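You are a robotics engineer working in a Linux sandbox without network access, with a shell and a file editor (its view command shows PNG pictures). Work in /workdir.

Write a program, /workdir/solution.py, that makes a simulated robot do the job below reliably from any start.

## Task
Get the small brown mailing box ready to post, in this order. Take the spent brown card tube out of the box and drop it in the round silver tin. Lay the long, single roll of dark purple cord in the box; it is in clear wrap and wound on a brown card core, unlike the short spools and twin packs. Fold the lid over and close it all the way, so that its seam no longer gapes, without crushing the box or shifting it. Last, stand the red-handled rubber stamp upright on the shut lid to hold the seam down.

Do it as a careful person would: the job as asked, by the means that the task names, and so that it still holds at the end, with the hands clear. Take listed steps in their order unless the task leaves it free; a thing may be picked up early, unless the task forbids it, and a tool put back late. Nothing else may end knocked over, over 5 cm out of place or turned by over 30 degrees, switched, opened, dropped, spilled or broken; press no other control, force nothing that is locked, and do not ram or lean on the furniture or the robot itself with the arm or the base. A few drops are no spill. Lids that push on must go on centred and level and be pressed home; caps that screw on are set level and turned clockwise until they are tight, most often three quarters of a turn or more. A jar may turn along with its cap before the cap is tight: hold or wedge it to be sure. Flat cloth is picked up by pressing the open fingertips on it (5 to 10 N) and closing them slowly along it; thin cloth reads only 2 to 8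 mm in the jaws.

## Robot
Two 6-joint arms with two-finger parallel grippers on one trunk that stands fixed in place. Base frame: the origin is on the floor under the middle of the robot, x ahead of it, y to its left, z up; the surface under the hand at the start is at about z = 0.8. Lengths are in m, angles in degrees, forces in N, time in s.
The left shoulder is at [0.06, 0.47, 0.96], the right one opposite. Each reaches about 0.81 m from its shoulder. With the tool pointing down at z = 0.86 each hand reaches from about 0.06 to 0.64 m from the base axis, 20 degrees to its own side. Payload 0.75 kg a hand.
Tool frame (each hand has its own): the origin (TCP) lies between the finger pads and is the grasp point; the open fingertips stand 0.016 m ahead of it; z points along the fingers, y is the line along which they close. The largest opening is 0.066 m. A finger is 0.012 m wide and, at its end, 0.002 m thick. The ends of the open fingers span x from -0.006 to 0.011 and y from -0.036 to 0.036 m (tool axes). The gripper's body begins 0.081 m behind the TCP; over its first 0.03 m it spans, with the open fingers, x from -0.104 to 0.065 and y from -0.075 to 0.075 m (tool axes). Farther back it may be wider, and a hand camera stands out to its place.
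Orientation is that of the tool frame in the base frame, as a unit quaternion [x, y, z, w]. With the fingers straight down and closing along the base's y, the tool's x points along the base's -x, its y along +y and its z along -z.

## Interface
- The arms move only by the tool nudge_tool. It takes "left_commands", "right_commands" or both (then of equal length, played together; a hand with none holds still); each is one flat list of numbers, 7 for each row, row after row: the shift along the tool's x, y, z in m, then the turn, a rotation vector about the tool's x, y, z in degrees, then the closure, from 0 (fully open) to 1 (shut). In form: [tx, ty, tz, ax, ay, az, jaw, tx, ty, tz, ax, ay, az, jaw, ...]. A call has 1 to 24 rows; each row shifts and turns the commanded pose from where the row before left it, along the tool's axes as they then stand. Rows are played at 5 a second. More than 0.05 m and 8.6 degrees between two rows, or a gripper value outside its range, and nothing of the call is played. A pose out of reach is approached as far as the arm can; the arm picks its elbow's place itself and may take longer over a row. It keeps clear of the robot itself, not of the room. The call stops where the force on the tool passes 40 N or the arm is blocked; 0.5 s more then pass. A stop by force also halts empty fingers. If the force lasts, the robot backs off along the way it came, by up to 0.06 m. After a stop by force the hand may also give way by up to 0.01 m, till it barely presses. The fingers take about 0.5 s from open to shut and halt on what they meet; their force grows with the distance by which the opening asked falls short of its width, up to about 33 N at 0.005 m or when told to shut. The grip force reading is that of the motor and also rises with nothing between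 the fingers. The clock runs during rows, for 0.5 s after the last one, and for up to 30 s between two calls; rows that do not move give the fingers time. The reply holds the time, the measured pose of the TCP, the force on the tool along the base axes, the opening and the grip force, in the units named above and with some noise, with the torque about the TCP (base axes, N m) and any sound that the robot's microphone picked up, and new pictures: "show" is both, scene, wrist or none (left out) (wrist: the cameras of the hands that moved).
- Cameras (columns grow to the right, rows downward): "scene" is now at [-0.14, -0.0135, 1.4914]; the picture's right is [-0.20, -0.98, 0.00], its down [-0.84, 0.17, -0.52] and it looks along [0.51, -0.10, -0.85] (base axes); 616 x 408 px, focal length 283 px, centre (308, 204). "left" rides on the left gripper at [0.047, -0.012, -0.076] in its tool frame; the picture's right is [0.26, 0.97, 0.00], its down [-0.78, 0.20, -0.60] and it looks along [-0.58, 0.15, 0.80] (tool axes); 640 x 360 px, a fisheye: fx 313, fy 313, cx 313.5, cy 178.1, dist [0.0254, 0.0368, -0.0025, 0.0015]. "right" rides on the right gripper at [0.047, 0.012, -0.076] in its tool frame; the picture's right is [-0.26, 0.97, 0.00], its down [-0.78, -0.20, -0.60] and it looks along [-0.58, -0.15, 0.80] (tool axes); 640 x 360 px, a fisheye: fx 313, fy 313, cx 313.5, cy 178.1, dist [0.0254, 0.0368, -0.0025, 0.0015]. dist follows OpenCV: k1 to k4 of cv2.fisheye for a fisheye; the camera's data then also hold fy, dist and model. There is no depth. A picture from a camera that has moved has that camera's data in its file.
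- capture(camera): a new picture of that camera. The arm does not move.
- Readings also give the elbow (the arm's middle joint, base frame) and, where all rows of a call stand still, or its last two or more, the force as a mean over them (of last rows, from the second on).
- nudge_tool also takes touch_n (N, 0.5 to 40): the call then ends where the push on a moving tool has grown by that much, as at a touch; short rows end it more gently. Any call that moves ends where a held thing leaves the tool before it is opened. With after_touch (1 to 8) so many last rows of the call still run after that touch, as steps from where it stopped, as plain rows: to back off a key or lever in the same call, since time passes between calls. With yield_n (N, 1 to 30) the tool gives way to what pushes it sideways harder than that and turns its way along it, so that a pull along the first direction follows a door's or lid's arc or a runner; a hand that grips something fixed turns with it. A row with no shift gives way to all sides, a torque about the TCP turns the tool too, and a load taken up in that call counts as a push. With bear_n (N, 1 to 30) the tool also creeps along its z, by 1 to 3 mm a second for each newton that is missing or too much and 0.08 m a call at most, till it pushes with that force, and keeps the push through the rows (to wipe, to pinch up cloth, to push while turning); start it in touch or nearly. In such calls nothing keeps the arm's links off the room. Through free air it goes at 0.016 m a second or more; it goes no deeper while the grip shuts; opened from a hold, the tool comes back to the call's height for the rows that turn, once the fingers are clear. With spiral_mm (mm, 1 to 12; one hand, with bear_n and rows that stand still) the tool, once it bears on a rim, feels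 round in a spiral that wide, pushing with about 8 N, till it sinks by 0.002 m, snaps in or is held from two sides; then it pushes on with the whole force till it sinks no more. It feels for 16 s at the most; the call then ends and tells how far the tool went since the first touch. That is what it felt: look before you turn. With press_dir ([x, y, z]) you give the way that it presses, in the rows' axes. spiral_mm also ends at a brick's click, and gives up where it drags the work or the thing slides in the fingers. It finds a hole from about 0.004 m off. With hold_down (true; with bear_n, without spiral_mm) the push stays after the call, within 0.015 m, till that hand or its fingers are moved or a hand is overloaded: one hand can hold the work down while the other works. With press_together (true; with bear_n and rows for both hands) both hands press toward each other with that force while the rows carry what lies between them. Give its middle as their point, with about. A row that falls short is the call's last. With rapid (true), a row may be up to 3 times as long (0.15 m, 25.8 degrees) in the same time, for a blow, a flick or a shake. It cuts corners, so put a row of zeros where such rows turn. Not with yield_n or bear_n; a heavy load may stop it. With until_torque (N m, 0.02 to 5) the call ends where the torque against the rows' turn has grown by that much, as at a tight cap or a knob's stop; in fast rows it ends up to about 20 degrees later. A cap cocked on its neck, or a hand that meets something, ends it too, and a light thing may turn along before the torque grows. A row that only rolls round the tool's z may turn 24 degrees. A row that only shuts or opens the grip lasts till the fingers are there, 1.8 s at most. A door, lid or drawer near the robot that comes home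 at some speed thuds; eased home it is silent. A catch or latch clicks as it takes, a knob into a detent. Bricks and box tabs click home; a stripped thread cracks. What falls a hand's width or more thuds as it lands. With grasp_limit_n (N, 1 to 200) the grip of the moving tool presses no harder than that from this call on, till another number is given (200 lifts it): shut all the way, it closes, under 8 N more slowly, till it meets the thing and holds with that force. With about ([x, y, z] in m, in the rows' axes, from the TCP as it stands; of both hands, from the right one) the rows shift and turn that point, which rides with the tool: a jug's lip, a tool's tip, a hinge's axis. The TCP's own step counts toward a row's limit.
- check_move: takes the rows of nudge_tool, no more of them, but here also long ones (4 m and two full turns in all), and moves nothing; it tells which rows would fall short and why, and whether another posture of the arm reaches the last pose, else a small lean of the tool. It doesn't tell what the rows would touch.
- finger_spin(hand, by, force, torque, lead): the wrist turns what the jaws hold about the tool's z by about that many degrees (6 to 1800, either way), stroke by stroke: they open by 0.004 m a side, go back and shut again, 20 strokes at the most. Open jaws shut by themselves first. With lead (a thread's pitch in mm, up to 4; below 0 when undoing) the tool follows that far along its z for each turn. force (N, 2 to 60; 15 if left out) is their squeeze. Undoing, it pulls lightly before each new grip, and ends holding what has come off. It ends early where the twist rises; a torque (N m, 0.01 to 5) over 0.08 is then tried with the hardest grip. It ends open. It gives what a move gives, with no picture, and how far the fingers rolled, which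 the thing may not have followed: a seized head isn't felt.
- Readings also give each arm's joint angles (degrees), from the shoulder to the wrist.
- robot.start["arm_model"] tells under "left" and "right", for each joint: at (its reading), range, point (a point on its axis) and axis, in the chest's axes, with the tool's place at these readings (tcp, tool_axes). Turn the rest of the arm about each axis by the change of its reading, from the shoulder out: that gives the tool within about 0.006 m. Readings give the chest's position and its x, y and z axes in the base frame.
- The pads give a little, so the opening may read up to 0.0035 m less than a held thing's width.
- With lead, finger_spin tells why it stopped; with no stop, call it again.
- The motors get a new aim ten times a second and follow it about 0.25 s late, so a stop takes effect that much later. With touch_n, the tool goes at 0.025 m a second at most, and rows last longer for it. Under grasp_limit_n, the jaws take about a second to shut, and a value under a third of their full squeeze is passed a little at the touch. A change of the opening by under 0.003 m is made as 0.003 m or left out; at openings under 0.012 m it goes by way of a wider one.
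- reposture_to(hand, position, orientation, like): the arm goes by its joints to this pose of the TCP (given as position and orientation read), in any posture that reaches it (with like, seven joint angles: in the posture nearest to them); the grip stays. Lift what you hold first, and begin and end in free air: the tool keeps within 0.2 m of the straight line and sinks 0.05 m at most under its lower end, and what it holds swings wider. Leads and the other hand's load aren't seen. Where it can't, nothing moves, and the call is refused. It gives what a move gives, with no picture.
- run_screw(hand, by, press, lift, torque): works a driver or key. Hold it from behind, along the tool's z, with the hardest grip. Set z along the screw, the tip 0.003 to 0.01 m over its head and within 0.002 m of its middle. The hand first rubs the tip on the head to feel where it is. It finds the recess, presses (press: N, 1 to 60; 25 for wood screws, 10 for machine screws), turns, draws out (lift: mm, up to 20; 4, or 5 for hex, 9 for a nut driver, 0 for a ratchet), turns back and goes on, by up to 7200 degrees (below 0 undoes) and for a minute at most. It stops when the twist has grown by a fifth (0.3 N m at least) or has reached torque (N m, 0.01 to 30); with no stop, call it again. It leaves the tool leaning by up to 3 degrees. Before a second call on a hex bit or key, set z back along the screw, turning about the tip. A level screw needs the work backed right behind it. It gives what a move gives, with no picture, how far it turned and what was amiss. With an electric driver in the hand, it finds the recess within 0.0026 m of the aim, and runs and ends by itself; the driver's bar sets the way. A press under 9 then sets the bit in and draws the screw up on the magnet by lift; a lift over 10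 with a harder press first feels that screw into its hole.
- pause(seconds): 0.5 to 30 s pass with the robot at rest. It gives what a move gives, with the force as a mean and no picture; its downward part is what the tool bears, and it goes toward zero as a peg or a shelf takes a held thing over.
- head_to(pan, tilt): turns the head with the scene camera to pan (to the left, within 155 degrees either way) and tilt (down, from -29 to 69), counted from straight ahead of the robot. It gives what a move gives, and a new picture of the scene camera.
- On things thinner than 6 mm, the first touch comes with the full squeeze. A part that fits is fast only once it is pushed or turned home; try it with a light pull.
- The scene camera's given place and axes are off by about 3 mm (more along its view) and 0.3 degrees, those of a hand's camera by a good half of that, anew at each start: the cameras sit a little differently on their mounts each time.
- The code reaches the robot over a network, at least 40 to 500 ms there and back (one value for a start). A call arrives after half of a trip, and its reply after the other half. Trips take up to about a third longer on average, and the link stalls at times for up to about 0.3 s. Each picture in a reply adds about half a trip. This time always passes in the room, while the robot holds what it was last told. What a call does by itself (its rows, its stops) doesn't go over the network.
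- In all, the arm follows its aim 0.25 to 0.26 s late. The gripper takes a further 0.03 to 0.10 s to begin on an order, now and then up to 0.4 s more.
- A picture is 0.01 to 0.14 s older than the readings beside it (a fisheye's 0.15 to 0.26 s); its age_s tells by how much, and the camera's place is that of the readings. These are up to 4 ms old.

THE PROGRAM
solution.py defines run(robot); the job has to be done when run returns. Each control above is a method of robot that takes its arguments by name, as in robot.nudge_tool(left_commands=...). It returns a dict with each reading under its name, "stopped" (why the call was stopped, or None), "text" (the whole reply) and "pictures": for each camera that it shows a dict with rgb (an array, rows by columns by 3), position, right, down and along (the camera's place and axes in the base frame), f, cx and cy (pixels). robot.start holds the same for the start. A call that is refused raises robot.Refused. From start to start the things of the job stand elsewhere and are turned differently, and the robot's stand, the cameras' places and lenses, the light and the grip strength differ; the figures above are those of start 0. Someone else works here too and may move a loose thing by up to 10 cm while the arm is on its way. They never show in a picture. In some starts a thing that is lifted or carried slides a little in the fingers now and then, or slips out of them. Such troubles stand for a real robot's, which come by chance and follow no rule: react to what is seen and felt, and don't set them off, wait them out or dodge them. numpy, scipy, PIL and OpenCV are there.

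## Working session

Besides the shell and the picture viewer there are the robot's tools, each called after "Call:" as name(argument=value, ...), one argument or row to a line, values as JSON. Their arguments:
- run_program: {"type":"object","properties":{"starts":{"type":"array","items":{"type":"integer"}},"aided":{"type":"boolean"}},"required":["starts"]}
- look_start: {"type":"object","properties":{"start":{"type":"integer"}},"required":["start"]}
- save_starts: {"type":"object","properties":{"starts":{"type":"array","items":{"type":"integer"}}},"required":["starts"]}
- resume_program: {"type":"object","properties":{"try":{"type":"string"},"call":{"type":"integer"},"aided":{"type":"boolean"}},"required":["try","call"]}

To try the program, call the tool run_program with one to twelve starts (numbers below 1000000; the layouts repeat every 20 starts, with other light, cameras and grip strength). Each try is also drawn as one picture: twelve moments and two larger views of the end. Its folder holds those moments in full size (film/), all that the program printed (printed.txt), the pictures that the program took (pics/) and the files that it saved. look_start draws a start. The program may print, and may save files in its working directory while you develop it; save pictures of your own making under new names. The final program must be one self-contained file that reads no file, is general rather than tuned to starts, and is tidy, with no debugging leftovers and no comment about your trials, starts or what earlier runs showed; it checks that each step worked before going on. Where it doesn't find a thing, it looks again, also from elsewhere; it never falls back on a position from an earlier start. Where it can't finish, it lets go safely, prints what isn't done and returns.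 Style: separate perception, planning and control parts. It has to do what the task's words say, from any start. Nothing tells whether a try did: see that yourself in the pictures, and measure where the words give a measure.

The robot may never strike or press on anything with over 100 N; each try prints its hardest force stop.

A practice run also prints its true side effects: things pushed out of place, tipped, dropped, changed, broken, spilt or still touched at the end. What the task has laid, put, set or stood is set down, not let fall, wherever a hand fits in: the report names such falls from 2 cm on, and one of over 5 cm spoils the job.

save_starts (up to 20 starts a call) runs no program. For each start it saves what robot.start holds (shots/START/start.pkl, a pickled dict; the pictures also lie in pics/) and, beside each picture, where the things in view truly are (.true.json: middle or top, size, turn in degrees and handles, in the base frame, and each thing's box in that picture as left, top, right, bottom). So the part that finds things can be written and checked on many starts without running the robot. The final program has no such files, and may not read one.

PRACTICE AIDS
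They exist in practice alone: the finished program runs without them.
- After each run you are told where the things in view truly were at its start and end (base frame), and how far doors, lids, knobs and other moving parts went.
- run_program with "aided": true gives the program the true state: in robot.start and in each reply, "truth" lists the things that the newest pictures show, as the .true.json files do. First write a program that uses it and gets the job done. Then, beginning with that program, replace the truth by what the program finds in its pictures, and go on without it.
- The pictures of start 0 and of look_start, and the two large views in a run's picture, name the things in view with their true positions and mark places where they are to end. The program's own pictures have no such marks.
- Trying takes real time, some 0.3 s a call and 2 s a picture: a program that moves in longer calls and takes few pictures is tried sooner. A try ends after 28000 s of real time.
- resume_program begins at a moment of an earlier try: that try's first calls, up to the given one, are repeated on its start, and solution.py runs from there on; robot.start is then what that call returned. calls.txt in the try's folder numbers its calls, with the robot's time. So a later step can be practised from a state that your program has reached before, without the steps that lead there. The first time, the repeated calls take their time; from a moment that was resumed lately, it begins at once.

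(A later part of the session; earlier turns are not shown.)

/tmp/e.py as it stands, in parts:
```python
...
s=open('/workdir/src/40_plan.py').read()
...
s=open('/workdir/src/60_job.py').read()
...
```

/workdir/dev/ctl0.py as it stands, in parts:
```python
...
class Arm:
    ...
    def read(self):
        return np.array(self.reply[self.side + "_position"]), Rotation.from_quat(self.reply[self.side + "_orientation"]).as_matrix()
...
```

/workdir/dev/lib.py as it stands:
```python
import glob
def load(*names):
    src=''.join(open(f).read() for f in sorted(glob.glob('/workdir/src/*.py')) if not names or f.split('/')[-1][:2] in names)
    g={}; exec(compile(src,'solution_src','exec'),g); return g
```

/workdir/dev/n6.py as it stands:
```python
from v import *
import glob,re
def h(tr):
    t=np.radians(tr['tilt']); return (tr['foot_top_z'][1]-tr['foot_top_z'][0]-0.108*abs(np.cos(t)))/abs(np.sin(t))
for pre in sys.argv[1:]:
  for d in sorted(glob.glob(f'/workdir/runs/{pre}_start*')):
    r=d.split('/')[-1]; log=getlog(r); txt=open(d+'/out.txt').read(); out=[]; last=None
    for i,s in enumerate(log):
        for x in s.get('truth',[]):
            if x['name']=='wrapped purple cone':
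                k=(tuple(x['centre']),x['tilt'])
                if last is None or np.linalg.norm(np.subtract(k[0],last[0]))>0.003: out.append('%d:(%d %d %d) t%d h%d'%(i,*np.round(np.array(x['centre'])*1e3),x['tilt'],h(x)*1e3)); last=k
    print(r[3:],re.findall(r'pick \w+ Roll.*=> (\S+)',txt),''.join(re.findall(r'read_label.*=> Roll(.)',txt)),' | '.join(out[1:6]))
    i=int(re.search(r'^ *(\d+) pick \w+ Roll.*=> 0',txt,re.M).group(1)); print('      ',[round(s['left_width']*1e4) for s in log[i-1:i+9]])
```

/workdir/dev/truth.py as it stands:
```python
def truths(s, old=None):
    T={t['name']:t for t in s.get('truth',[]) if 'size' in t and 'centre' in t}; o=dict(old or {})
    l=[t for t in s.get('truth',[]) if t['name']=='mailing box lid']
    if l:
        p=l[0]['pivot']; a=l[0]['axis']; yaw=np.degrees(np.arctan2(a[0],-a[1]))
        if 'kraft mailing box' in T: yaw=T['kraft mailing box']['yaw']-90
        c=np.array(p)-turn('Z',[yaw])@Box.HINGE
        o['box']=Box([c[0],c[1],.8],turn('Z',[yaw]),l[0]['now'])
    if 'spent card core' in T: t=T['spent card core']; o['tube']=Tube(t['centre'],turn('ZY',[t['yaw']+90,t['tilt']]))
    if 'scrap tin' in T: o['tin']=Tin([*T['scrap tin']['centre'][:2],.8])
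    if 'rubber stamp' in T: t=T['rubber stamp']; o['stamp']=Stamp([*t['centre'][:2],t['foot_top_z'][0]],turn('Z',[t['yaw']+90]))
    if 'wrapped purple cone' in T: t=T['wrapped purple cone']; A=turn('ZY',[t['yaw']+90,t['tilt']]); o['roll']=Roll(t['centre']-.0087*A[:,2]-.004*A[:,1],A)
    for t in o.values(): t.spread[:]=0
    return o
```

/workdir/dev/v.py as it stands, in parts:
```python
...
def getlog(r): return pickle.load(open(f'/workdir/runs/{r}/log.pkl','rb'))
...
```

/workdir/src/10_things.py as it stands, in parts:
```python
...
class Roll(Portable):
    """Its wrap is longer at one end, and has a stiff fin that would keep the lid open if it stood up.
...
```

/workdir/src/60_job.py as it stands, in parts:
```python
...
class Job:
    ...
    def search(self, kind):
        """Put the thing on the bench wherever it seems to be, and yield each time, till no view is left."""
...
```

View /workdir/dev/m.png

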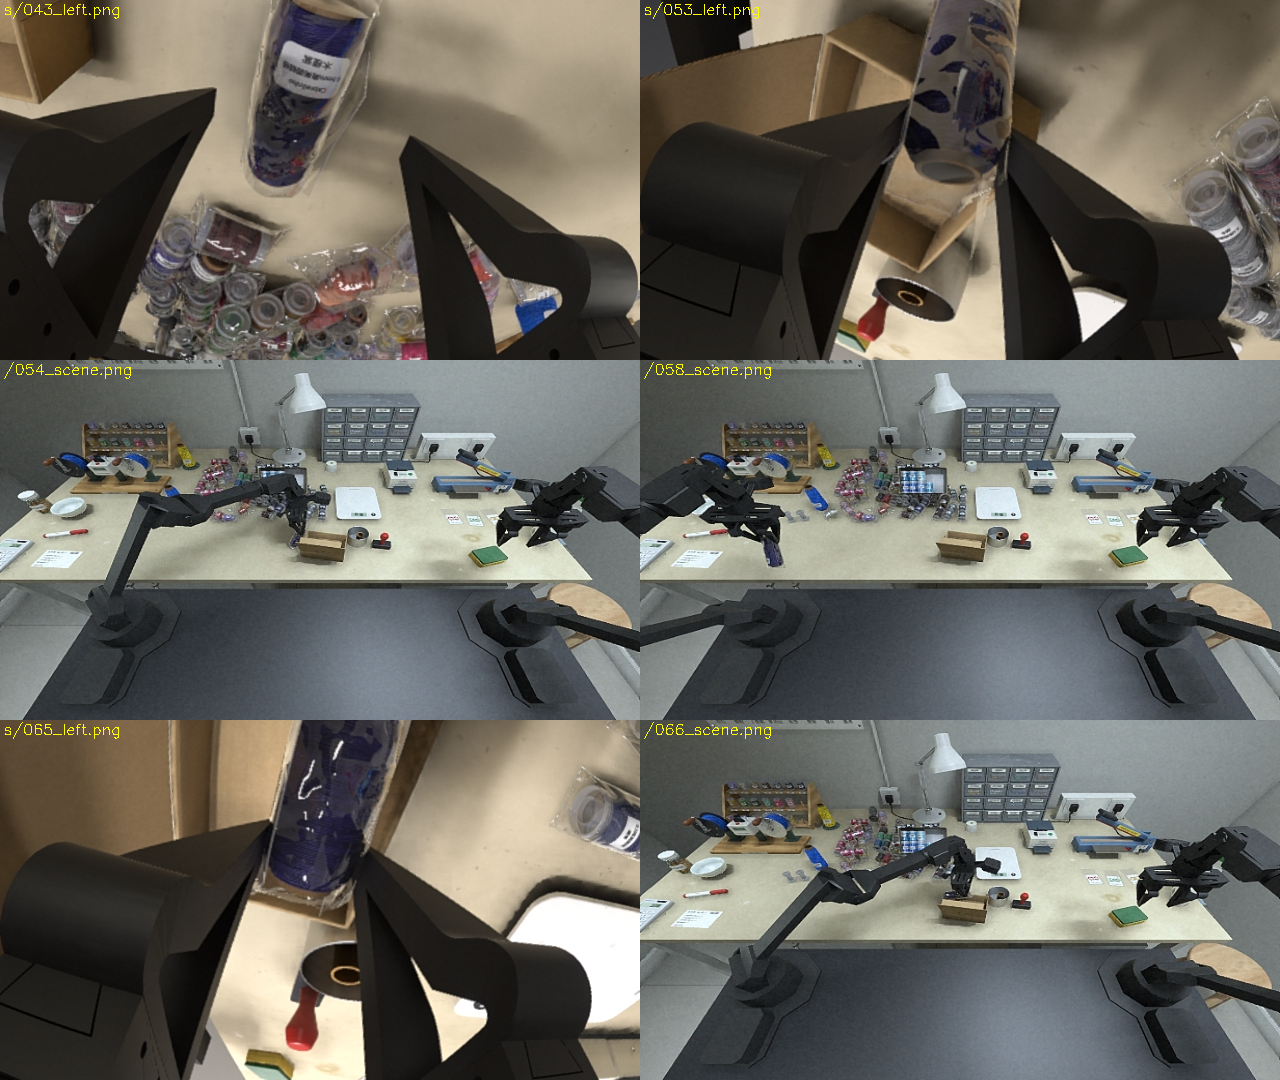

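```bash
cd /workdir/dev; cat v.py | head -40; cat > n7.py <<'E'
from v import *
import glob,re,os
n=0
for d in sorted(glob.glob('/workdir/runs/0*_start*')):
    r=d.split('/')[-1]
    if not os.path.exists(d+'/out.txt') or not os.path.exists(d+'/log.pkl'): continue
    if int(r[:3])<int(sys.argv[1]): continue
    txt=open(d+'/out.txt').read()
    try: log=getlog(r)
    except Exception as e: continue
    for m in re.finditer(r'^ *(\d+) pick (\w+) Roll.*=> (0\.\d+|True)',txt,re.M):
        i=int(m.group(1)); side='left' if m.group(2)[0] in 'Ll' else 'right'
        w=[round(s[side+'_width']*1e4) for s in log[i-1:i+14] if side+'_width' in s]
        k=next((j for j in range(1,len(w)) if w[j]>w[j-1]+30),len(w))
        w=w[:k]; n+=1
        if max(w)-min(w)>6: print(r,i,w)
print(n)
E
python3 n7.py 6
```

```text
import sys,pickle,time; sys.path.insert(0,'/workdir/dev')
from lib import load; globals().update(load()); exec(open('/workdir/dev/truth.py').read())
np.set_printoptions(suppress=True,linewidth=200)
def reading(s,h): return np.array(s[h+'_position']),Rotation.from_quat(s[h+'_orientation']).as_matrix()
def hview(log,s,h,offsets=np.zeros(6)):
    v=HandView(s['pictures'][h],Kinematics(log[0],h),reading(s,h),np.array(offsets,float),s[h+'_width']); v.rgb=s['pictures'][h]['rgb']; return v
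def draw(v,things,z=1.5,pts=(),text=''):
    im=cv2.resize(v.rgb[...,::-1],None,fx=z,fy=z,interpolation=cv2.INTER_CUBIC)
    dot=lambda q,c,r=3: cv2.circle(im,tuple(np.round(((q.clip(-999,9999)+.5)*z-.5)*4).astype(int)),r,c,-1,cv2.LINE_AA,2)
    for t in things:
        o=Outline(v,t,2 if v.fisheye is None else 4); sh=v.sees(o.pixels)
        for q,s_ in zip(o.pixels,sh): dot(q,(0,255,0) if s_ else (0,0,255))
    for p in pts: dot(v.project(np.array(p)),(0,255,255),10)
    cv2.putText(im,text,(4,16),0,.55,(0,255,255),2)
    return im
def sheet(ims,c,f='/workdir/dev/m.png'):
    ims=list(ims); h=max(i.shape[0] for i in ims); w=max(i.shape[1] for i in ims)
    ims=[cv2.copyMakeBorder(i,0,h-i.shape[0],0,w-i.shape[1],0) for i in ims]
    while len(ims)%c: ims.append(ims[0]*0)
    cv2.imwrite(f,np.vstack([np.hstack(ims[i:i+c]) for i in range(0,len(ims),c)]))
def getlog(r): return pickle.load(open(f'/workdir/runs/{r}/log.pkl','rb'))
def calib(v,things,reach=36):
    best=None
    for roll in range(-8,9,4):
        v.error=np.r_[0.,0,0,0,0,roll]; v.spread=np.array([1.5,1.5,2,2,2,2.])
        sc=slide_onto(v,things[0],reach,priors_of(v,things[:1]))
        if best is None or sc>best[0]: best=(sc,v.error.copy())
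    v.error=best[1]; pr=priors_of(v,things); pr[:6]=0; v.spread=np.array([1.5,1.5,2,2,2,4.])
    refine(v,things[:1],pr[:13],(10,8,5)); return refine(v,things,pr)
def sview(s):
    v=View(s['pictures']['scene']); v.rgb=s['pictures']['scene']['rgb']; return v
def alltruth(log,upto=None):
    T={}
    for s in log[::-1]: T=truths(s,T)
    if upto is not None:
        for s in log[:upto+1]: T=truths(s,T)
    return T
SCENES=[('006_start0',3),('006_start1',3),('006_start2',3),('006_start5',3),('011_start3',4),('011_start8',4),('011_start17',4)]
KIND=dict(box=Box,tin=Tin,roll=Roll,stamp=Stamp,tube=Tube)
def benchof(T): return Bench({KIND[k]:t for k,t in T.items()})
012_start1 135 [407, 391, 389, 389, 389, 389, 389, 389, 389, 389, 389, 389]
012_start1 165 [412, 334, 306, 306, 306, 306, 306, 306, 306, 308, 308, 308, 315, 327, 334]
013_start1 82 [400, 329, 329, 329, 329, 329, 329, 329, 262]
014_start22 43 [433, 433, 425, 425, 425, 425, 425, 425, 425, 425, 425, 425, 425, 425, 425]
014_start25 39 [439, 439, 439, 439, 439, 439, 439, 439, 341]
014_start30 37 [436, 436, 426, 426, 426, 426, 426, 426, 241, 241]
017_start25 74 [440, 440, 153, 0, 0, 0]
017_start30 52 [380, 333, 333, 333, 333, 333, 333, 350]
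018_start40 55 [375, 330, 330, 330, 330, 330, 339]
018_start43 72 [396, 324, 324, 324, 324, 324, 324, 324, 324, 324, 334]
018_start46 44 [375, 332]
018_start46 68 [332, 332, 335, 340, 340, 343, 343]
018_start46 88 [348, 338, 343, 343, 343, 343, 343, 343, 343, 343, 343, 343, 343, 343, 343]
018_start46 120 [370, 324, 324, 324, 324, 324, 324, 324, 324, 324, 324, 324, 324, 321, 321]
018_start49 71 [374, 333]
018_start57 121 [395, 333, 333, 333, 330, 330, 300]
019_start100 45 [365, 330, 330, 330, 330, 330, 330, 330]
019_start100 64 [365, 330, 330, 330, 330, 330]
019_start101 40 [384, 327, 327, 327, 327, 327]
019_start101 57 [380, 331, 329, 329, 329, 329]
019_start101 76 [437, 437, 437, 437, 437, 437, 437, 437, 437, 437, 437, 428]
019_start106 41 [435, 435, 217, 0, 0, 0, 0, 0]
019_start109 40 [365, 320, 320, 320, 320, 318]
019_start109 57 [352, 315, 315, 315, 315, 315, 315]
019_start109 75 [377, 320, 320, 320, 320, 320]
019_start109 98 [380, 323, 323, 323, 323, 323, 325]
019_start109 117 [377, 320, 320, 320, 320, 320, 320]
019_start109 135 [357, 325, 325, 325, 325, 325, 325]
019_start109 153 [377, 320, 320, 320, 320, 320, 320, 323]
019_start109 174 [372, 318, 318, 318, 318, 318]
019_start109 191 [362, 320, 320, 320, 320, 320]
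019_start109 208 [362, 323, 323, 323, 323, 320]
019_start109 250 [370, 318, 318, 318, 318, 318, 335]
022_start61 41 [444, 444, 437]
022_start62 107 [436, 436, 436, 436, 436, 436, 436, 428]
022_start65 92 [439, 439, 439, 439, 439, 439, 439, 431, 430, 430, 430]
022_start68 58 [445, 444, 438, 430, 430, 430, 430, 430]
023_start120 54 [436, 436, 179, 0, 0, 0, 0, 0]
023_start120 69 [451, 463, 452, 441, 441, 441, 441, 434]
023_start121 37 [442, 442, 442, 442, 442, 442, 442, 435]
023_start128 38 [434, 434, 426, 426, 426, 426, 426, 426]
024_start132 40 [440, 438, 438, 438, 438, 438, 438, 432]
024_start133 39 [440, 440, 267, 0, 0, 0, 0, 0]
024_start133 115 [298, 298, 291, 291, 291, 291, 291]
024_start133 155 [403, 403, 403, 403, 403, 403, 403, 403, 403, 403, 403, 403, 403, 357, 313]
024_start134 37 [438, 438, 258, 0, 0, 0, 0, 0]
024_start134 52 [415, 406, 406, 406, 406, 406, 107, 0, 0, 0, 0, 0]
024_start135 38 [444, 444, 444, 444, 444, 444, 444, 436]
025_start133 38 [425, 425, 425, 391, 391, 391, 391, 391]
026_start162 38 [429, 429, 420, 420, 420, 420, 420, 420]
026_start163 45 [441, 441, 441, 433, 433, 433, 433, 433, 433, 433]
026_start164 50 [435, 435, 0, 0, 0, 0, 0, 0]
026_start169 42 [426, 422, 422, 422, 422, 422, 422, 422, 422, 422, 281]
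027_start160 41 [432, 432, 414, 414, 414, 414, 414]
027_start160 82 [378, 274, 274, 274, 274, 274]
027_start160 103 [385, 284, 284, 284, 284, 284, 284, 284]
027_start160 145 [382, 295, 295, 295, 295, 295]
027_start165 36 [436, 429, 429, 429, 429, 429, 429]
027_start165 56 [405, 315, 315, 315, 315, 315, 315, 315, 315, 315, 315, 315, 315, 315, 315]
027_start166 46 [437, 450, 442, 442, 442, 442, 442]
027_start166 84 [382, 328, 317, 317, 314, 310]
027_start166 103 [414, 414, 10, 10, 10, 10, 10, 10]
027_start166 119 [384, 298, 298, 298, 298, 298, 298]
027_start168 63 [388, 302, 300, 300, 300, 302, 307, 307, 302, 302, 302, 302, 305, 307, 307]
027_start175 38 [443, 443, 434, 434, 434, 434, 436]
027_start175 131 [356, 313, 0, 0, 0, 0, 0, 0]
027_start175 180 [346, 311, 311, 311, 311, 311, 310]
027_start177 60 [396, 310, 310, 310, 310, 310, 310, 310, 310, 310, 310, 310, 310, 310, 310]
028_start160 94 [446, 461, 0, 0, 0, 0, 0, 0]
028_start160 156 [299, 317, 306, 306, 306, 306, 302]
028_start166 41 [438, 438, 445, 445, 445, 445, 443]
028_start168 41 [427, 426, 426, 416, 416, 416, 416]
029_start160 52 [428, 414, 414, 414, 414, 414, 407]
029_start163 47 [441, 441, 421, 421, 421, 421, 421]
029_start163 71 [343, 308, 304, 304, 300, 300, 300, 300]
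029_start167 63 [395, 307, 307]
029_start168 46 [434, 434, 431, 427, 427, 427, 427]
030_start160 56 [292, 299, 299, 299, 299, 299, 299, 299]
030_start160 82 [400, 292, 292, 284, 284, 284, 284, 281]
030_start170 97 [432, 430, 430, 430, 430, 430, 425]
030_start175 40 [430, 430, 416]
031_start163 80 [441, 433]
031_start163 95 [437, 433, 417, 417, 417, 417, 406, 406, 406, 406, 406]
031_start164 94 [426, 429, 420, 420, 420, 420, 420, 420, 420]
031_start168 58 [392, 302, 300]
031_start168 83 [440, 440, 433, 433, 433, 433, 433]
031_start169 78 [383, 290, 290]
031_start169 117 [449, 449, 432, 432, 432, 432, 422]
039_start164 43 [441, 441, 429, 429, 429, 429, 429, 429]
039_start169 40 [422, 422, 422, 422, 422, 422, 422, 281]
039_start194 42 [433, 433, 402, 402, 402, 402, 402, 281, 281, 281, 281, 281, 281, 281, 269]
040_start198 39 [421, 421, 407, 291, 291, 291, 291, 291, 291, 291, 290, 290, 291, 290, 290]
257
```

```bash
cd /workdir; cat src/10_things.py
```

```text
# ======================================================================== the things

# A tone is a weighted sum of the logarithms of red, green and blue. It is higher inside a part
# than around it, by about 1 across a clear edge, whatever the exposure and the colour cast.
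KRAFT = np.array([0.9, 0.0, -1.0]) / 0.3
DEEP_BROWN = np.array([0.75, 0.0, -1.0]) / 0.3
RED = np.array([1.0, -1.0, 0.0]) / 0.7
DARK = np.array([-1.0, -1.0, -1.0]) / 2.0
DARK_PURPLE = np.array([-0.72, -0.72, 0.65]) / 0.45
BLUE = np.array([0.0, -1.0, 1.0]) / 0.33
MAGENTA = np.array([1.0, -2.0, 1.0]) / 0.33
STEEL = np.array([-1.0, 0.0, 0.85]) / 0.25
SHADE = np.array([-1.0, -1.0, -1.0]) / 0.7

# A convex part: its corner points, its tone, and the thing's other parts that hide its outline.
# A flat one shows only from the side that it faces.
Part = namedtuple("Part", "points tone hidden_by faces", defaults=((), None))
# A cuboid between two opposite corners, which are given in the frame of its pose.
Block = namedtuple("Block", "pose low high")


def block_corners(block):
    return placed(block.pose, cuboid(*zip(block.low, block.high)))


def ledge(front, right, low, high):
    """A block on the bench that reaches from that x and y on, between two heights over its top."""
    return Block((TABLE * UP, np.eye(3)), (front, right, low), (1, 1, high))


def lying(height, yaws, spin=0.0, dip=0.0):
    """Stances with the thing's z level or dipping, one for each yaw."""
    return [(height, turn("ZYZ", [yaw, 90 + dip, spin])) for yaw in yaws]


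class Thing:
    """A known shape. Its state is its position and a rotation vector that is added to its axes;
    spread tells how far off each of these numbers may be."""

    NAME, PARTS = "", ()
    STANCES = ()          # the ways in which it can rest: the height of its origin, and its axes
    PERCHES = ()          # and those in which it needs a wall to rest on or against
    SPREAD = (0.01, 0.01, 0.0005, 0.5, 0.5, 15)     # of its state, once it is roughly found
    STEP = 0.004          # the spacing of the places at which it is looked for
    HUES = ()             # tones that its first part must show against what lies around it
    GRAIN = 0.0           # finer detail than this only disturbs the fit of its outline

    def __init__(self, position=np.zeros(3), axes=np.eye(3)):
        self.state, self.axes = np.r_[position, 0.0, 0.0, 0.0], axes
        self.spread = np.zeros(6)

    def at(self, position, axes):
        """A copy in another pose."""
        other = copy.deepcopy(self)
        other.state[:6], other.axes = np.r_[position, 0.0, 0.0, 0.0], axes
        return other

    def pose(self, state=None):
        state = self.state if state is None else state
        return state[:3].copy(), rotation(state[3:6]) @ self.axes

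    def corners(self, state=None):
        pose = self.pose(state)
        return [placed(pose, part.points) for part in self.PARTS]

    def middle(self):
        corners = np.concatenate(self.corners())
        return (corners.min(0) + corners.max(0)) / 2

    def blocks(self):
        """Blocks that hold all of the thing's matter."""
        return [Block(self.pose(), part.points.min(0), part.points.max(0)) for part in self.PARTS
                if part.faces is None]


class Box(Thing):
    """Its x runs from the hinge to the seam; the lid's angle is a seventh number of its state."""

    NAME, STEP, SPREAD = "mailing box", 0.008, Thing.SPREAD + (10,)
    DEPTH, WIDTH, HEIGHT, FLOOR, WALL = 0.104, 0.14, 0.042, 0.004, 0.003
    HINGE = np.array([-DEPTH / 2, 0.0, HEIGHT + 0.001])
    PARTS = (Part(cuboid((-DEPTH / 2, DEPTH / 2), (-WIDTH / 2, WIDTH / 2), (0, HEIGHT)), KRAFT, (1, 2)),
             Part(cuboid((0, 0.1075), (-WIDTH / 2, WIDTH / 2), (-0.001, 0.001)), KRAFT, (0, 2)),
             Part(cuboid((0.1055, 0.1075), (-0.059, 0.059), (-0.02, 0)), KRAFT, (0, 1)))
    STANCES = [(0.0, turn("Z", [yaw])) for yaw in range(-84, 85, 12)]

    def __init__(self, position=np.zeros(3), axes=np.eye(3), angle=110.0):
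        super().__init__(position, axes)
        self.state, self.spread = np.r_[self.state, angle], np.zeros(7)

    @property
    def angle(self):
        return self.state[6]

    def opened(self, angle):
        return Box(*self.pose(), angle)

    def lid(self, state=None):
        """The lid's frame: at the hinge, x along the lid and z out of its top."""
        state = self.state if state is None else state
        return chained(self.pose(state), (self.HINGE, rotation([0, -state[6], 0])))

    def corners(self, state=None):
        frames = self.pose(state), self.lid(state), self.lid(state)
        return [placed(frame, part.points) for frame, part in zip(frames, self.PARTS)]

    def middle(self):
        return placed(self.pose(), UP * self.HEIGHT / 2)

    def inset(self, points):
        """How far inside the walls the points lie, seen from above."""
        local = abs(placed(inverse(self.pose()), points))
        return np.minimum(self.DEPTH / 2 - local[..., 0], self.WIDTH / 2 - local[..., 1]) - self.WALL

    def blocks(self):
        x, y, z, wall = self.DEPTH / 2, self.WIDTH / 2, self.HEIGHT, self.WALL
        walls = [((-x, -y, 0), (wall - x, y, z)), ((x - wall, -y, 0), (x, y, z)),
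                 ((-x, -y, 0), (x, wall - y, z)), ((-x, y - wall, 0), (x, y, z))]
        return ([Block(self.pose(), *ends) for ends in walls]
                + [Block(self.lid(), part.points.min(0), part.points.max(0)) for part in self.PARTS[1:]])


class Tin(Thing):
    NAME, RADIUS, HEIGHT, FLOOR = "tin", 0.036, 0.05, 0.004
    PARTS = (Part(lathe([(RADIUS - 0.001, HEIGHT)]), STEEL),
             Part(lathe([(RADIUS, 0), (RADIUS, HEIGHT)]), SHADE))
    STANCES, SPREAD = [(0.0, np.eye(3))], (0.01, 0.01, 0.0005, 0, 0, 0)

    def inset(self, points):
        return self.RADIUS - 0.002 - np.linalg.norm(points[..., :2] - self.state[:2], axis=-1)

    def blocks(self):
        return [Block((self.state[:3], turn("Z", [angle])), (self.RADIUS - 0.002, -0.01, 0),
                      (self.RADIUS, 0.01, self.HEIGHT)) for angle in range(0, 360, 30)]


class Portable(Thing):
    """A thing that is round about its z where the fingers take it."""

    SPINE, BALL = (), 0.0115          # the middles and the radius of balls that fill it
    OPENINGS = (0.0, 0.0)   # of the fingers as they come to it: in the open, and by a wall
    SQUEEZE = 0.0         # in newtons
    WIDTH = 0.0           # what the opening reads with it in the fingers
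    WIDTHS = (0.0, 0.0)   # and the least and the most that it may read
    SLACK = 0.012         # how much the fingers open to let go of it
    SKEW = 4.0            # how far the fingers may have to turn it as they close
    GRIPS = cuboid([0], [0], (0, 0.006, 0.011))     # how far along, beside and short of its handle they may close
    LEAN = -10            # of the hand that looks for it on the bench
    PITCHES = (0, -15, 15, -35, 35)   # turns in the fingers that are tried when it is looked at there
    flat = True           # False while it may lie on edge

    def handle(self):
        """Where to take it, in its own frame."""
        return np.zeros(3)

    def balls(self):
        return placed(self.pose(), self.SPINE)

    def stops(self):
        """Stances in which it may be put down on the way: its first one, and its present one turned round."""
        position, axes = self.pose()
        height = position[2] - np.concatenate(self.corners())[:, 2].min()
        return self.STANCES[:1] + [(height, turn("Z", [yaw]) @ axes) for yaw in (0, 70, -70) if abs(axes[2, 2]) < 0.5]


class Tube(Portable):
    NAME, RADIUS, LENGTH = "card tube", 0.0115, 0.042
    PARTS = (Part(lathe([(RADIUS, -LENGTH / 2), (RADIUS, LENGTH / 2)]), DEEP_BROWN),
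             Part(lathe([(RADIUS - 0.002, LENGTH / 2)]), SHADE, faces=UP),
             Part(lathe([(RADIUS - 0.002, -LENGTH / 2)]), SHADE, faces=-UP))
    STANCES = [(LENGTH / 2, np.eye(3))] + lying(RADIUS, range(0, 180, 20))
    PERCHES = lying(0.021, range(0, 360, 24), dip=35) + lying(0.0238, range(0, 360, 30), dip=60)
    SPINE = np.outer([-0.0095, 0, 0.0095], UP)
    OPENINGS, SQUEEZE, WIDTH, WIDTHS = (0.048, 0.038), 6.0, 0.023, (0.012, 0.03)

    @property
    def SKEW(self):
        return 4.0 + 21.0 * abs(self.pose()[1][2, 2])

    def handle(self):
        return UP * 0.012 * self.pose()[1][2, 2]


class Roll(Portable):
    """Its wrap is longer at one end, and has a stiff fin that would keep the lid open if it stood up.

    It is known to lie flat if its label shows on top. Its x is then up, its y points to the fin,
    and its z to the label's end, where the wrap is shorter.
    """

    NAME, RADIUS, LENGTH, GRAIN = "roll of cord", 0.0152, 0.086, 0.0014
    PARTS = (Part(lathe([(0.011, -LENGTH / 2), (RADIUS, -0.037), (RADIUS, 0.037), (0.011, LENGTH / 2)]),
                  DARK_PURPLE),)
    HUES = (BLUE, MAGENTA)
    STANCES = lying(RADIUS, range(0, 180, 12))
    PERCHES = (lying(0.021, range(0, 180, 12)) + lying(RADIUS + Box.HEIGHT - Box.FLOOR / 2, range(0, 180, 12))
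               + lying(0.033, range(0, 360, 12), dip=-23) + lying(0.04, range(0, 360, 12), dip=-35)
               + lying(0.043, range(0, 360, 12), dip=-46))
    SPINE = np.outer(np.linspace(-0.038, 0.038, 17), UP)
    WRAP = np.array([0.018, 0.018, 0.054])
    OPENINGS, SQUEEZE, WIDTH, WIDTHS, SLACK = (0.066, 0.054), 28.0, 0.043, (0.02, 0.052), 0.007
    GRIPS = cuboid((0, -0.018, 0.018, -0.03, 0.03), (0, -0.007, 0.007, -0.013, 0.013), (0.005, 0.009))
    PITCHES = ()          # from so close, the glare on the wrap hides its ends
    FIN, TAIL = np.array([0, 0.013, 0]), np.array([0, 0, -0.011])     # how far the wrap reaches and is shifted
    ON_EDGE = 0.034       # if the fingers close further on it, the fin isn't between them
    LABEL = cuboid([RADIUS], np.arange(-0.003, 0.007, 0.001), np.arange(0.014, 0.029, 0.001))
    flat = False

    def handle(self):
        return self.flat * self.FIN / 2

    def blocks(self):
        return [Block(self.pose(), self.flat * self.TAIL - self.WRAP, self.flat * (self.TAIL + self.FIN) + self.WRAP)]


class Stamp(Portable):
    NAME = "stamp"
    PARTS = (Part(lathe([(0.0065, 0.0395), (0.0136, 0.062), (0.0137, 0.065), (0.0101, 0.0764), (0.004, 0.078)]),
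                  RED, (1,)),
             Part(lathe([(0.0087, 0.024), (0.0085, 0.03), (0.0065, 0.0395)]), RED, (0,)),
             Part(cuboid((-0.0145, 0.0145), (-0.03, 0.03), (0.002, 0.0235)), DARK, (0, 1)))
    HUES = (RED * 1.5,)
    STANCES = ([(0.0, turn("Z", [yaw])) for yaw in range(0, 180, 15)]
               + lying(0.0145, range(0, 360, 15)) + lying(0.032, range(0, 360, 15), 90, 12))
    SPINE = np.r_[cuboid([0], (-0.018, 0.018), [0.012]), np.outer(np.arange(0.012, 0.07, 0.009), UP)]
    OPENINGS, SQUEEZE, WIDTH, WIDTHS, SLACK, LEAN = (0.066, 0.05), 20.0, 0.026, (0.008, 0.033), 0.032, 15
    GRIPS = cuboid([0], (0, -0.011, 0.011), (0, 0.006, 0.011))

    def handle(self):
        return UP * 0.063


class Bench(dict):
    """The things, each under its class, as they were last seen."""

    # The top, which a fingertip may come close to, and the raised stock at the back of the bench.
    FIXTURES = [ledge(0, -1, -1, -0.008), ledge(0.57, -0.03, 0.06, 0.155), ledge(0.61, -0.03, 0.06, 0.22),
                ledge(0.67, -1, 0, 0.22)]
    # What a hand that is on its way keeps clear of besides: the top itself and the loose stock on it.
    STOCK = [ledge(0, -1, -1, 0.003), ledge(STOCK_LINE, -1, 0, 0.04)]

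    def others(self, *kinds):
        return [thing for kind, thing in self.items() if kind not in kinds]

    def blocks(self, *left_out):
        return self.FIXTURES + [block for thing in self.others(*left_out) for block in thing.blocks()]

    def holder(self, point):
        """The kind of container that the point is in or close to, if any."""
        kind = max((Tin, Box), key=lambda kind: self[kind].inset(point))
        return kind if self[kind].inset(point) > -0.04 else None

    def admits(self, thing):
        """Whether the thing could rest where it is: borne on both sides of its middle, and in no wall."""
        if not isinstance(thing, Portable):
            return True
        balls, axis = thing.balls(), thing.pose()[1][:, 2]
        gaps, further = (self.wall_gaps(balls + step * axis) - thing.BALL for step in (0, 0.002))
        propped = (gaps < 0.01) & (abs(further - gaps) > 0.0005)      # a wall that runs alongside bears nothing
        borne = propped | (balls[:, 2] - self.floor(balls, type(thing)) - thing.BALL < 0.01)
        reach = (balls - balls.mean(0))[borne, :2] @ axis[:2]
        return gaps.min() > -0.003 and (reach < 0.003).any() and (reach > -0.003).any()

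    def opening(self, thing):
        """How wide the fingers are to be open as they come to the thing."""
        return thing.OPENINGS[int(self.wall_gaps(placed(thing.pose(), thing.handle())) < 0.055)]

    def wall_gaps(self, points):
        """How far the points are from the walls of the box and the tin."""
        gaps = np.full(np.shape(points)[:-1], np.inf)
        for container in self.others(Tube, Roll, Stamp):
            aside, above = abs(container.inset(points) + 0.0015) - 0.0015, points[..., 2] - TABLE - container.HEIGHT
            gaps = np.minimum(gaps, np.hypot(aside.clip(0), above.clip(0)))
        return gaps

    def floor(self, points, kind):
        """The height at which a thing of that kind would come to rest under each point."""
        heights = np.full(np.shape(points)[:-1], TABLE)
        if issubclass(kind, Portable):
            if Box in self:
                top = Box.FLOOR if self[Box].angle > 30 else Box.HEIGHT + 0.002
                heights = np.where(self[Box].inset(points) > 0, TABLE + top, heights)
            if Tin in self:
                heights = np.where(self[Tin].inset(points) > 0, TABLE + Tin.FLOOR, heights)
        return heights
```

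```bash
cd /workdir; ls -d runs/03[3-9]* | tr '\n' ' '; for r in runs/03[4-8]*; do echo "== $r"; head -c 1500 $r/printed.txt; done; cd dev; python3 n6.py 039
```

```text
runs/033_start1204 runs/033_start192 runs/033_start193 runs/033_start194 runs/033_start195 runs/033_start196 runs/033_start197 runs/033_start198 runs/033_start199 runs/033_start2311 runs/033_start3413 runs/033_start4514 runs/034_start194 runs/035_start194 runs/036_start194 runs/037_start194 runs/038_start194 runs/039_start133 runs/039_start164 runs/039_start167 runs/039_start169 runs/039_start185 runs/039_start194 == runs/034_start194
The box is ready to post.
== runs/035_start194
clock: 136.1
left_position: [0.3863, -0.0047, 0.8276]
left_orientation: [0.701, 0.696, -0.143, 0.07]
left_force: [11.3, -8.4, 14.4]
left_torque: [0.39, 0.15, -0.08]
left_width: 0.0417
left_finger_force: 24.5
left_joint angles: [50.1, 47.0, 0.0, 63.2, 17.8, 61.4, -47.8]
left_elbow: [0.2269, 0.27, 1.1208]
right_position: [0.2172, -0.457, 1.0503]
right_orientation: [0.031, 0.999, -0.011, -0.024]
right_force: [2.2, 0.3, -0.6]
right_torque: [0.01, -0.06, -0.01]
right_width: 0.0659
right_finger_force: 0.0
right_joint angles: [5.8, -36.7, 0.0, 124.1, -0.9, 95.6, 9.3]
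right_elbow: [-0.071, -0.4831, 1.2359]
left joints allow a turn about the tool's z of: [120.0, -220.0]
chest position: [-0.0002, 0.0, 0.96]
chest axes: [[1.0, 0.0, 0.0002], [0.0, 1.0, -0.0001], [-0.0002, 0.0001, 1.0]]
head pan, tilt: [-0.1, 52.0]
left {'name': 'wrapped purple cone', 'centre': [0.386, -0.018, 0.831], 'size': [0.046, 0.033, 0.108], 'yaw': -173.0, 'tilt': 81, 'foot_top_z': [0.797, 0.865]}
left {'name': 'kraft mailing box', 'centre': [0.39, 0.0, 0.821], 'size': [0.14, 0.104, 0.042], 'yaw': 90.0, 'tilt': 0, 'foot_top_z': [0.799, 0.842]}
scene {'name': 'wrapped purple cone', 'centre': [0.386, -0.019, 0.831], 'size': [0.046, 0.033, 0.108], 'yaw': -173.0, 'tilt': 81, 'foot_top_z': [0.797, 0.865]}
scene {'name': 'kraft mailing box', 'centre': [0.39, 0.0, 0.821], 'size': [0.14, 0.104, 0.042], 'yaw': 90.0, 'tilt': 0, 'foot_top_z': [0.799, 0.842]}
== runs/036_start194
clock: 137.4
left_position: [0.3852, -0.0047, 0.8237]
left_orientation: [0.702, 0.694, -0.143, 0.07]
left_force: [1.5, 2.1, 8.7]
left_mean force: [5.22, -3.3, 9.62]
left_torque: [0.07, -0.21, 0.04]
left_width: 0.0495
left_finger_force: 0.2
left_joint angles: [50.2, 47.1, 0.0, 63.7, 17.8, 60.7, -48.0]
left_elbow: [0.227, 0.2699, 1.1201]
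right_position: [0.2171, -0.4568, 1.0504]
right_orientation: [0.031, 0.999, -0.011, -0.024]
right_force: [1.8, -0.7, -0.5]
right_mean force: [2.05, 0.1, -0.13]
right_torque: [0.01, -0.05, 0.0]
right_width: 0.0659
right_finger_force: 0.1
right_joint angles: [5.8, -36.7, 0.0, 124.1, -0.9, 95.6, 9.3]
right_elbow: [-0.0711, -0.4831, 1.2359]
left joints allow a turn about the tool's z of: [120.0, -220.0]
chest position: [-0.0001, -0.0001, 0.96]
chest axes: [[1.0, 0.0, 0.0001], [0.0, 1.0, 0.0], [-0.0001, 0.0, 1.0]]
head pan, tilt: [-0.1, 52.0]
left {'name': 'wrapped purple cone', 'centre': [0.386, -0.013, 0.824], 'size': [0.046, 0.033, 0.108], 'yaw': 36.0, 'tilt': 91, 'foot_top_z': [0.795, 0.854]}
left {'name': 'kraft mailing box', 'centre': [0.389, -0.001, 0.821], 'size': [0.14, 0.104, 0.042], 'yaw': 90.0, 'tilt': 0, 'foot_top_z': [0.8, 0.842]}
left {'name': 'purple twin pack', 'centre': [0.602, 0.102, 0.814], 'size': [0.029, 0.029, 0.095], 'yaw': -110.0, 'tilt': 90, 'foot_top_z': [0.8, 0.829]}
scene {'name': 'wrapped purple cone', 'centre': [0.386, -0.013, 0.824], 'size': [0.046, 0.033, 0.108], 'yaw': 36.0, 'tilt': 91, 'foot_top_z': [0.795, 0.854]}== runs/037_start194
clock: 140.1
left_position: [0.4107, -0.0026, 0.8995]
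left_orientation: [0.699, 0.698, -0.139, 0.073]
left_force: [-1.9, 2.6, -8.5]
left_torque: [-0.3, -0.19, 0.09]
left_width: 0.0495
left_finger_force: 0.1
left_joint angles: [48.2, 45.9, 0.0, 51.1, 16.0, 74.1, -45.1]
left_elbow: [0.2309, 0.278, 1.1258]
right_position: [0.2172, -0.4571, 1.0503]
right_orientation: [0.031, 0.999, -0.011, -0.024]
right_force: [1.9, 0.3, -0.5]
right_torque: [0.0, -0.05, -0.01]
right_width: 0.0659
right_finger_force: 0.0
right_joint angles: [5.8, -36.8, 0.0, 124.1, -0.9, 95.6, 9.3]
right_elbow: [-0.071, -0.4831, 1.2359]
left joints allow a turn about the tool's z of: [130.0, -220.0]
chest position: [0.0, -0.0001, 0.96]
chest axes: [[1.0, 0.0, 0.0], [0.0, 1.0, 0.0], [0.0, 0.0, 1.0]]
head pan, tilt: [-0.1, 52.0]
left {'name': 'wrapped purple cone', 'centre': [0.389, -0.011, 0.825], 'size': [0.046, 0.033, 0.108], 'yaw': 37.0, 'tilt': 91, 'foot_top_z': [0.796, 0.854]}
left {'name': 'kraft mailing box', 'centre': [0.389, -0.001, 0.821], 'size': [0.14, 0.104, 0.042], 'yaw': 90.0, 'tilt': 0, 'foot_top_z': [0.8, 0.842]}
left {'name': 'purple twin pack', 'centre': [0.602, 0.102, 0.814], 'size': [0.029, 0.029, 0.095], 'yaw': -110.0, 'tilt': 90, 'foot_top_z': [0.8, 0.829]}
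scene {'name': 'wrapped purple cone', 'centre': [0.389, -0.011, 0.825], 'size': [0.046, 0.033, 0.108], 'yaw': 37.0, 'tilt': 91, 'foot_top_z': [0.796, 0.854]}
scene {'name': 'kraft mailing box', 'centre': [0.389, -0.001, 0.821], 'size': [0.== runs/038_start194
clock: 120.0
left_position: [0.4362, 0.1655, 0.8435]
left_orientation: [0.026, 0.985, 0.021, 0.167]
left_force: [-1.7, 2.7, -9.4]
left_torque: [-0.22, -0.26, -0.1]
left_width: 0.0417
left_finger_force: 25.2
left_joint angles: [45.0, 27.3, 0.0, 96.6, -20.9, 45.6, 55.3]
left_elbow: [0.1949, 0.335, 1.1988]
right_position: [0.2175, -0.457, 1.05]
right_orientation: [0.031, 0.999, -0.011, -0.025]
right_force: [3.2, 0.4, -0.5]
right_torque: [0.02, -0.09, -0.01]
right_width: 0.0659
right_finger_force: 0.0
right_joint angles: [5.8, -36.6, 0.0, 124.1, -0.8, 95.5, 9.3]
right_elbow: [-0.071, -0.4831, 1.2359]
left joints allow a turn about the tool's z of: [230.0, -120.0]
chest position: [0.0, -0.0001, 0.96]
chest axes: [[1.0, 0.0, 0.0], [0.0, 1.0, 0.0], [0.0, 0.0, 1.0]]
head pan, tilt: [-0.1, 52.0]
left {'name': 'wrapped purple cone', 'centre': [0.447, 0.163, 0.844], 'size': [0.046, 0.033, 0.108], 'yaw': -89.0, 'tilt': 91, 'foot_top_z': [0.816, 0.872]}
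left {'name': 'kraft mailing box', 'centre': [0.39, 0.0, 0.821], 'size': [0.14, 0.104, 0.042], 'yaw': 90.0, 'tilt': 0, 'foot_top_z': [0.8, 0.842]}
left {'name': 'purple twin pack', 'centre': [0.602, 0.102, 0.814], 'size': [0.029, 0.029, 0.095], 'yaw': -110.0, 'tilt': 90, 'foot_top_z': [0.8, 0.829]}
scene {'name': 'wrapped purple cone', 'centre': [0.447, 0.163, 0.844], 'size': [0.046, 0.033, 0.108], 'yaw': -89.0, 'tilt': 91, 'foot_top_z': [0.816, 0.872]}
scene {'name': 'kraft mailing box', 'centre': [0.39, 0.0, 0.821], 'size': [0.14, 0.104,_start133 ['0.043'] ^^ 39:(447 174 841) t91 h33 | 40:(441 166 843) t92 h39 | 41:(404 -14 877) t92 h39 | 44:(399 -15 867) t92 h39 | 45:(398 -14 863) t93 h37
       [425, 425, 425, 425, 425, 425, 425, 425, 425, 422]
_start164 ['0.044'] ^^ 42:(444 171 817) t91 h41 | 43:(445 171 841) t91 h41 | 44:(434 163 844) t92 h36 | 45:(412 -9 885) t92 h36 | 48:(406 -10 873) t92 h35
       [441, 441, 429, 429, 429, 429, 429, 429, 507, 507]
_start167 ['0.042'] ^^ 50:(446 174 842) t91 h34 | 51:(442 168 844) t91 h39 | 52:(411 -3 885) t92 h39 | 55:(404 -4 873) t91 h40 | 56:(390 -6 827) t91 h40
       [421, 421, 421, 421, 421, 421, 421, 421, 510, 510]
_start169 ['0.042'] ^^ 40:(446 274 842) t91 h32 | 41:(432 262 841) t95 h38 | 42:(396 81 874) t95 h37 | 45:(391 79 864) t95 h38 | 46:(385 86 836) t65 h56
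       [422, 422, 422, 422, 422, 422, 422, 281, 508, 508]
_start185 ['0.043'] ^^ 37:(444 272 815) t91 h33 | 38:(446 272 839) t91 h33 | 39:(432 260 839) t92 h39 | 40:(403 86 882) t92 h40 | 43:(399 86 866) t92 h39
       [427, 427, 427, 427, 426, 426, 427, 426, 426, 421]
_start194 ['0.043'] ^^ 41:(444 172 816) t91 h35 | 42:(446 171 841) t91 h35 | 43:(435 163 840) t95 h44 | 44:(403 -17 879) t95 h43 | 47:(396 -17 866) t94 h45
       [433, 433, 402, 402, 402, 402, 402, 281, 281, 281]
```

```bash
cd /workdir; grep -n "def find_in_hand" -A42 src/30_find.py; grep -n "def read_label" -A28 src/30_find.py
```

```text
106:def find_in_hand(view, load):
107-    """Fit the load, whose pose is given in the tool frame, to its hand's view."""
108-    view, sightings = view.from_tool().suited_to(load), []
109-    for pitch, shift in itertools.product(load.PITCHES, (0, -0.015, 0.015)):
110-        trial = load.at(*chained((np.array([shift, 0, 0]), rotation([0, pitch, 0])), load.pose()))
111-        trial.spread = np.array([0.008, 0.002, 0.004, 2, 1 + max(load.PITCHES) / 7, 4])
112-        fit = Fit(view, trial)
113-        fit.slide(0.006)
114-        rating = fit.refine() * likeness(view, trial)
115-        surprise = degrees_between(trial.pose()[1], load.pose()[1]) / 300
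116-        sightings.append(Sighting(rating - surprise - 4 * np.linalg.norm(trial.middle() - load.middle()), trial, None))
117-    return best_sighting(sightings)
118-
119-
92:def read_label(view, roll):
93-    """The roll, which is known to lie flat if the label makes the top of one end brighter than the other."""
94-    position, axis = roll.pose()[0], roll.pose()[1][:, 2]
95-    for end, shift in itertools.product((axis, -axis), (0, 0.005, 0.01)):
96-        side = unit(np.cross(end, UP))
97-        roll = roll.at(position, np.c_[np.cross(side, end), side, end])
98-        pixels = view.project(placed(moved(roll.pose(), shift * end), [Roll.LABEL, Roll.LABEL * [1, 1, -1]]))
99-        label, cord = view.sample(view.logs, pixels)[..., 1]
100-        roll.flat = bool(view.sees(pixels).mean() > 0.9 and np.percentile(label, 40) - np.median(cord) > 0.43)
101-        if roll.flat:
102-            break
103-    return roll
104-
105-
106-def find_in_hand(view, load):
107-    """Fit the load, whose pose is given in the tool frame, to its hand's view."""
108-    view, sightings = view.from_tool().suited_to(load), []
109-    for pitch, shift in itertools.product(load.PITCHES, (0, -0.015, 0.015)):
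110-        trial = load.at(*chained((np.array([shift, 0, 0]), rotation([0, pitch, 0])), load.pose()))
111-        trial.spread = np.array([0.008, 0.002, 0.004, 2, 1 + max(load.PITCHES) / 7, 4])
112-        fit = Fit(view, trial)
113-        fit.slide(0.006)
114-        rating = fit.refine() * likeness(view, trial)
115-        surprise = degrees_between(trial.pose()[1], load.pose()[1]) / 300
116-        sightings.append(Sighting(rating - surprise - 4 * np.linalg.norm(trial.middle() - load.middle()), trial, None))
117-    return best_sighting(sightings)
118-
119-
```

```bash
cd /workdir; cat dev/mk.sh; cat dev/trace.py 2>/dev/null | head -80; cd dev; python3 - <<'E'
from v import *
log=getlog('040_start198')
for i in range(37,43):
    s=log[i]; print(i,[k for k in s if k not in('text',) and not k.startswith(('left_','right_'))], s['left_width'], s['left_finger_force'], s['left_position'])
    for x in s['truth']:
        if x['name']=='wrapped purple cone': print('   ',{k:x[k] for k in ('centre','yaw','tilt','foot_top_z')}); break
E
```

```text
#!/bin/bash
# mk.sh [extras] -> traced solution.py ; mk.sh final -> clean
cd /workdir
if [ "$1" = final ]; then cat src/*.py > solution.py; else cat src/*.py dev/trace.py "$@" dev/rec.py > solution.py; fi
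python3 -m py_compile solution.py && wc -l solution.py


def _trace():
    import time
    def fmt(x):
        if isinstance(x, Sighting): return 'S(%.2f %s)' % (x.rating, fmt(x.thing))
        if isinstance(x, Transfer): return 'T(%.1f %s %s -> %s %s)' % (x.cost, x.arm and x.arm.side, fmt(x.grasp), fmt(x.release), fmt(x.goal.landmark))
        if isinstance(x, Box): return 'Box%s yaw %.1f lid %.1f' % (x.state[:2].round(4), rotation_vector(x.pose()[1])[2], x.angle)
        if isinstance(x, Thing): return '%s%s z%s' % (type(x).__name__ + ('' if x.__class__ is not Roll else '^' if x.flat else '?'), x.pose()[0].round(4), x.pose()[1][:, 2].round(2))
        if isinstance(x, type): return x.__name__
        if isinstance(x, Arm): return x.side
        if isinstance(x, np.ndarray) and x.shape == (3, 3):
            a = Rotation.from_matrix(x @ np.diag([-1., 1, -1])).as_euler('ZYX', degrees=True); return '<%d,%d,%d>' % tuple(np.round(a * [1, -1, 1]))
        if isinstance(x, np.ndarray): return str(x.round(3))
        if isinstance(x, Goal): return ''
        if isinstance(x, tuple): return '(' + ' '.join(fmt(y) for y in x) + ')'
        if isinstance(x, (float, np.floating)): return '%.3f' % x
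        return str(x) if isinstance(x, (bool, np.bool_, int, str, type(None))) else ''
    def wrap(owner, name, args=True):
        f = owner[name] if isinstance(owner, dict) else getattr(owner, name)
        def g(*a, **k):
            if name == 'find': before = ([(k.__name__, x.state.copy(), x.axes) for k, x in a[1].items()], a[2].__name__, a[3], a[4], a[0].error.copy(), a[0].spread)
            t = time.process_time(); r = f(*a, **k); extra = ''
            if name in ('find', 'align') and r.error is not None and isinstance(a[0], HandView): extra = ' d%s e%s' % (((a[0].tool(r.error)[0] - a[0].tool()[0]) * 1e3).round(0), r.error.round(1))
            if name in ('find', 'align', 'find_in_hand'): REC.log[-1].setdefault('seen', []).append((name, r.rating, r.thing and (type(r.thing).__name__, r.thing.state, r.thing.axes), r.error))
            if name == 'find': REC.log[-1].setdefault('finds', []).append(before)
            if isinstance(a[0], Arm) and not isinstance(owner, dict): extra = ' at %s w%.3f F%s s%s' % (a[0].pose()[0].round(4), a[0].width(), np.round(a[0].reply[a[0].side + '_force']), a[0].sag.round(1))
            print(' %3d %s %s => %s%s %.0fs' % (len(REC.log) - 1, name, ' '.join(filter(None, map(fmt, a))) if args else '', fmt(r), extra, time.process_time() - t)); return r
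        if isinstance(owner, dict): owner[name] = g
        else: setattr(owner, name, g)
    for n in ('find', 'align'): wrap(globals(), n, False)
    for n in ('find_in_hand', 'read_label'): wrap(globals(), n)
    for n in ('plan_move', 'plan_lift', 'plan_nudge'): wrap(globals(), n, False)
    for n in ('settle', 'bear_down', 'grip', 'rise', 'feel_floor', 'go'): wrap(Arm, n)
    for n in ('travel', 'pick', 'put', 'lower', 'note_slip', 'has_moved', 'put_aside', 'set_down', 'nudge', 'tip_over'): wrap(Job, n)
    play = Arm.play
    def p(self, rows, **o):
        n = len(REC.log)
        try: return play(self, rows, **o)
        finally:
            s = REC.log[n]; snd = [l for l in s['text'].splitlines() if 'sound' in l.lower() or 'hear' in l.lower()]
            if s['stopped'] or snd: print('! %d %s %s' % (n, s['stopped'], snd))
    Arm.play = p
_trace()
37 ['stopped', 'clock', "left joints allow a turn about the tool's z of", 'chest position', 'chest axes', 'head pan, tilt', 'truth', 'pictures', 'call'] 0.066 0.1 [0.4376, 0.2184, 0.82]
    {'centre': [0.444, 0.226, 0.815], 'yaw': -90.0, 'tilt': 91, 'foot_top_z': [0.798, 0.833]}
38 ['stopped', 'clock', "left joints allow a turn about the tool's z of", 'chest position', 'chest axes', 'head pan, tilt', 'truth', 'pictures', 'call'] 0.0421 29.5 [0.4393, 0.2196, 0.8201]
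    {'centre': [0.445, 0.225, 0.816], 'yaw': -90.0, 'tilt': 91, 'foot_top_z': [0.798, 0.833]}
39 ['stopped', 'clock', "left joints allow a turn about the tool's z of", 'chest position', 'chest axes', 'head pan, tilt', 'truth', 'pictures', 'call'] 0.0421 30.0 [0.4423, 0.2167, 0.846]
    {'centre': [0.448, 0.222, 0.841], 'yaw': -91.0, 'tilt': 91, 'foot_top_z': [0.823, 0.859]}
40 ['stopped', 'clock', "left joints allow a turn about the tool's z of", 'chest position', 'chest axes', 'head pan, tilt', 'truth', 'pictures', 'call'] 0.0407 25.4 [0.4476, 0.2149, 0.8483]
    {'centre': [0.446, 0.217, 0.845], 'yaw': -179.0, 'tilt': 91, 'foot_top_z': [0.821, 0.87]}
41 ['stopped', 'clock', "left joints allow a turn about the tool's z of", 'chest position', 'chest axes', 'head pan, tilt', 'truth', 'pictures', 'call'] 0.0291 29.5 [0.4013, 0.0499, 0.886]
    {'centre': [0.4, 0.065, 0.853], 'yaw': 145.0, 'tilt': 28, 'foot_top_z': [0.792, 0.913]}
42 ['stopped', 'clock', "left joints allow a turn about the tool's z of", 'chest position', 'chest axes', 'head pan, tilt', 'truth', 'pictures', 'call', 'seen'] 0.0291 29.6 [0.401, 0.0497, 0.8851]
    {'centre': [0.4, 0.065, 0.852], 'yaw': 145.0, 'tilt': 28, 'foot_top_z': [0.792, 0.912]}
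```

```bash
cd /workdir/dev; cat > n8.py <<'E'
from v import *
import glob,re,os
def h(tr):
    t=np.radians(tr['tilt']); return (tr['foot_top_z'][1]-tr['foot_top_z'][0]-0.108*abs(np.cos(t)))/abs(np.sin(t))
for pre in sys.argv[1:]:
  out=[]
  for d in sorted(glob.glob(f'/workdir/runs/{pre}_start*')):
    r=d.split('/')[-1]
    if not os.path.exists(d+'/log.pkl'): continue
    txt=open(d+'/out.txt').read(); log=getlog(r)
    m=re.search(r'^ *(\d+) pick (\w+) Roll.*=> (0\.\d+|True)',txt,re.M)
    if not m: continue
    i=int(m.group(1)); side=m.group(2)
    x=[x for x in log[i].get('truth',[]) if x['name']=='wrapped purple cone']
    if x: out.append('%d/%d'%(round(h(x[0])*1e3),round(log[i][side+'_width']*1e4)))
  print(pre,' '.join(out))
E
python3 n8.py 0{14..31} 039 040
```

```text
014 34/437 33/433 33/432 33/439 34/436 42/436
015 
016 
017 42/456 33/432 33/440 48/333 49/452 45/445
018 33/435 34/437 47/459 49/332 33/437 47/333 41/452
019 
020 42/441 41/444 46/443 32/432 42/442 42/445
021 
022 45/438 43/445 45/444 48/302 43/445 33/433 43/442 40/449
023 
024 
025 
026 
027 34/432 51/423 51/297 43/429 51/450 47/420 45/443 39/436
028 35/428 49/434 35/429 45/436 47/438 34/426 46/439 43/436
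029 36/414 44/441 46/441 33/424 44/434 34/432
030 36/428 52/444 33/426 43/436 34/432 37/413 34/430 49/436
031 41/433 46/438 49/437 34/426 54/302 56/290
039 33/425 41/441 34/421 32/422 33/427 35/433
040 33/425 36/420 34/426 33/426 33/426 33/426 47/441 34/421
```

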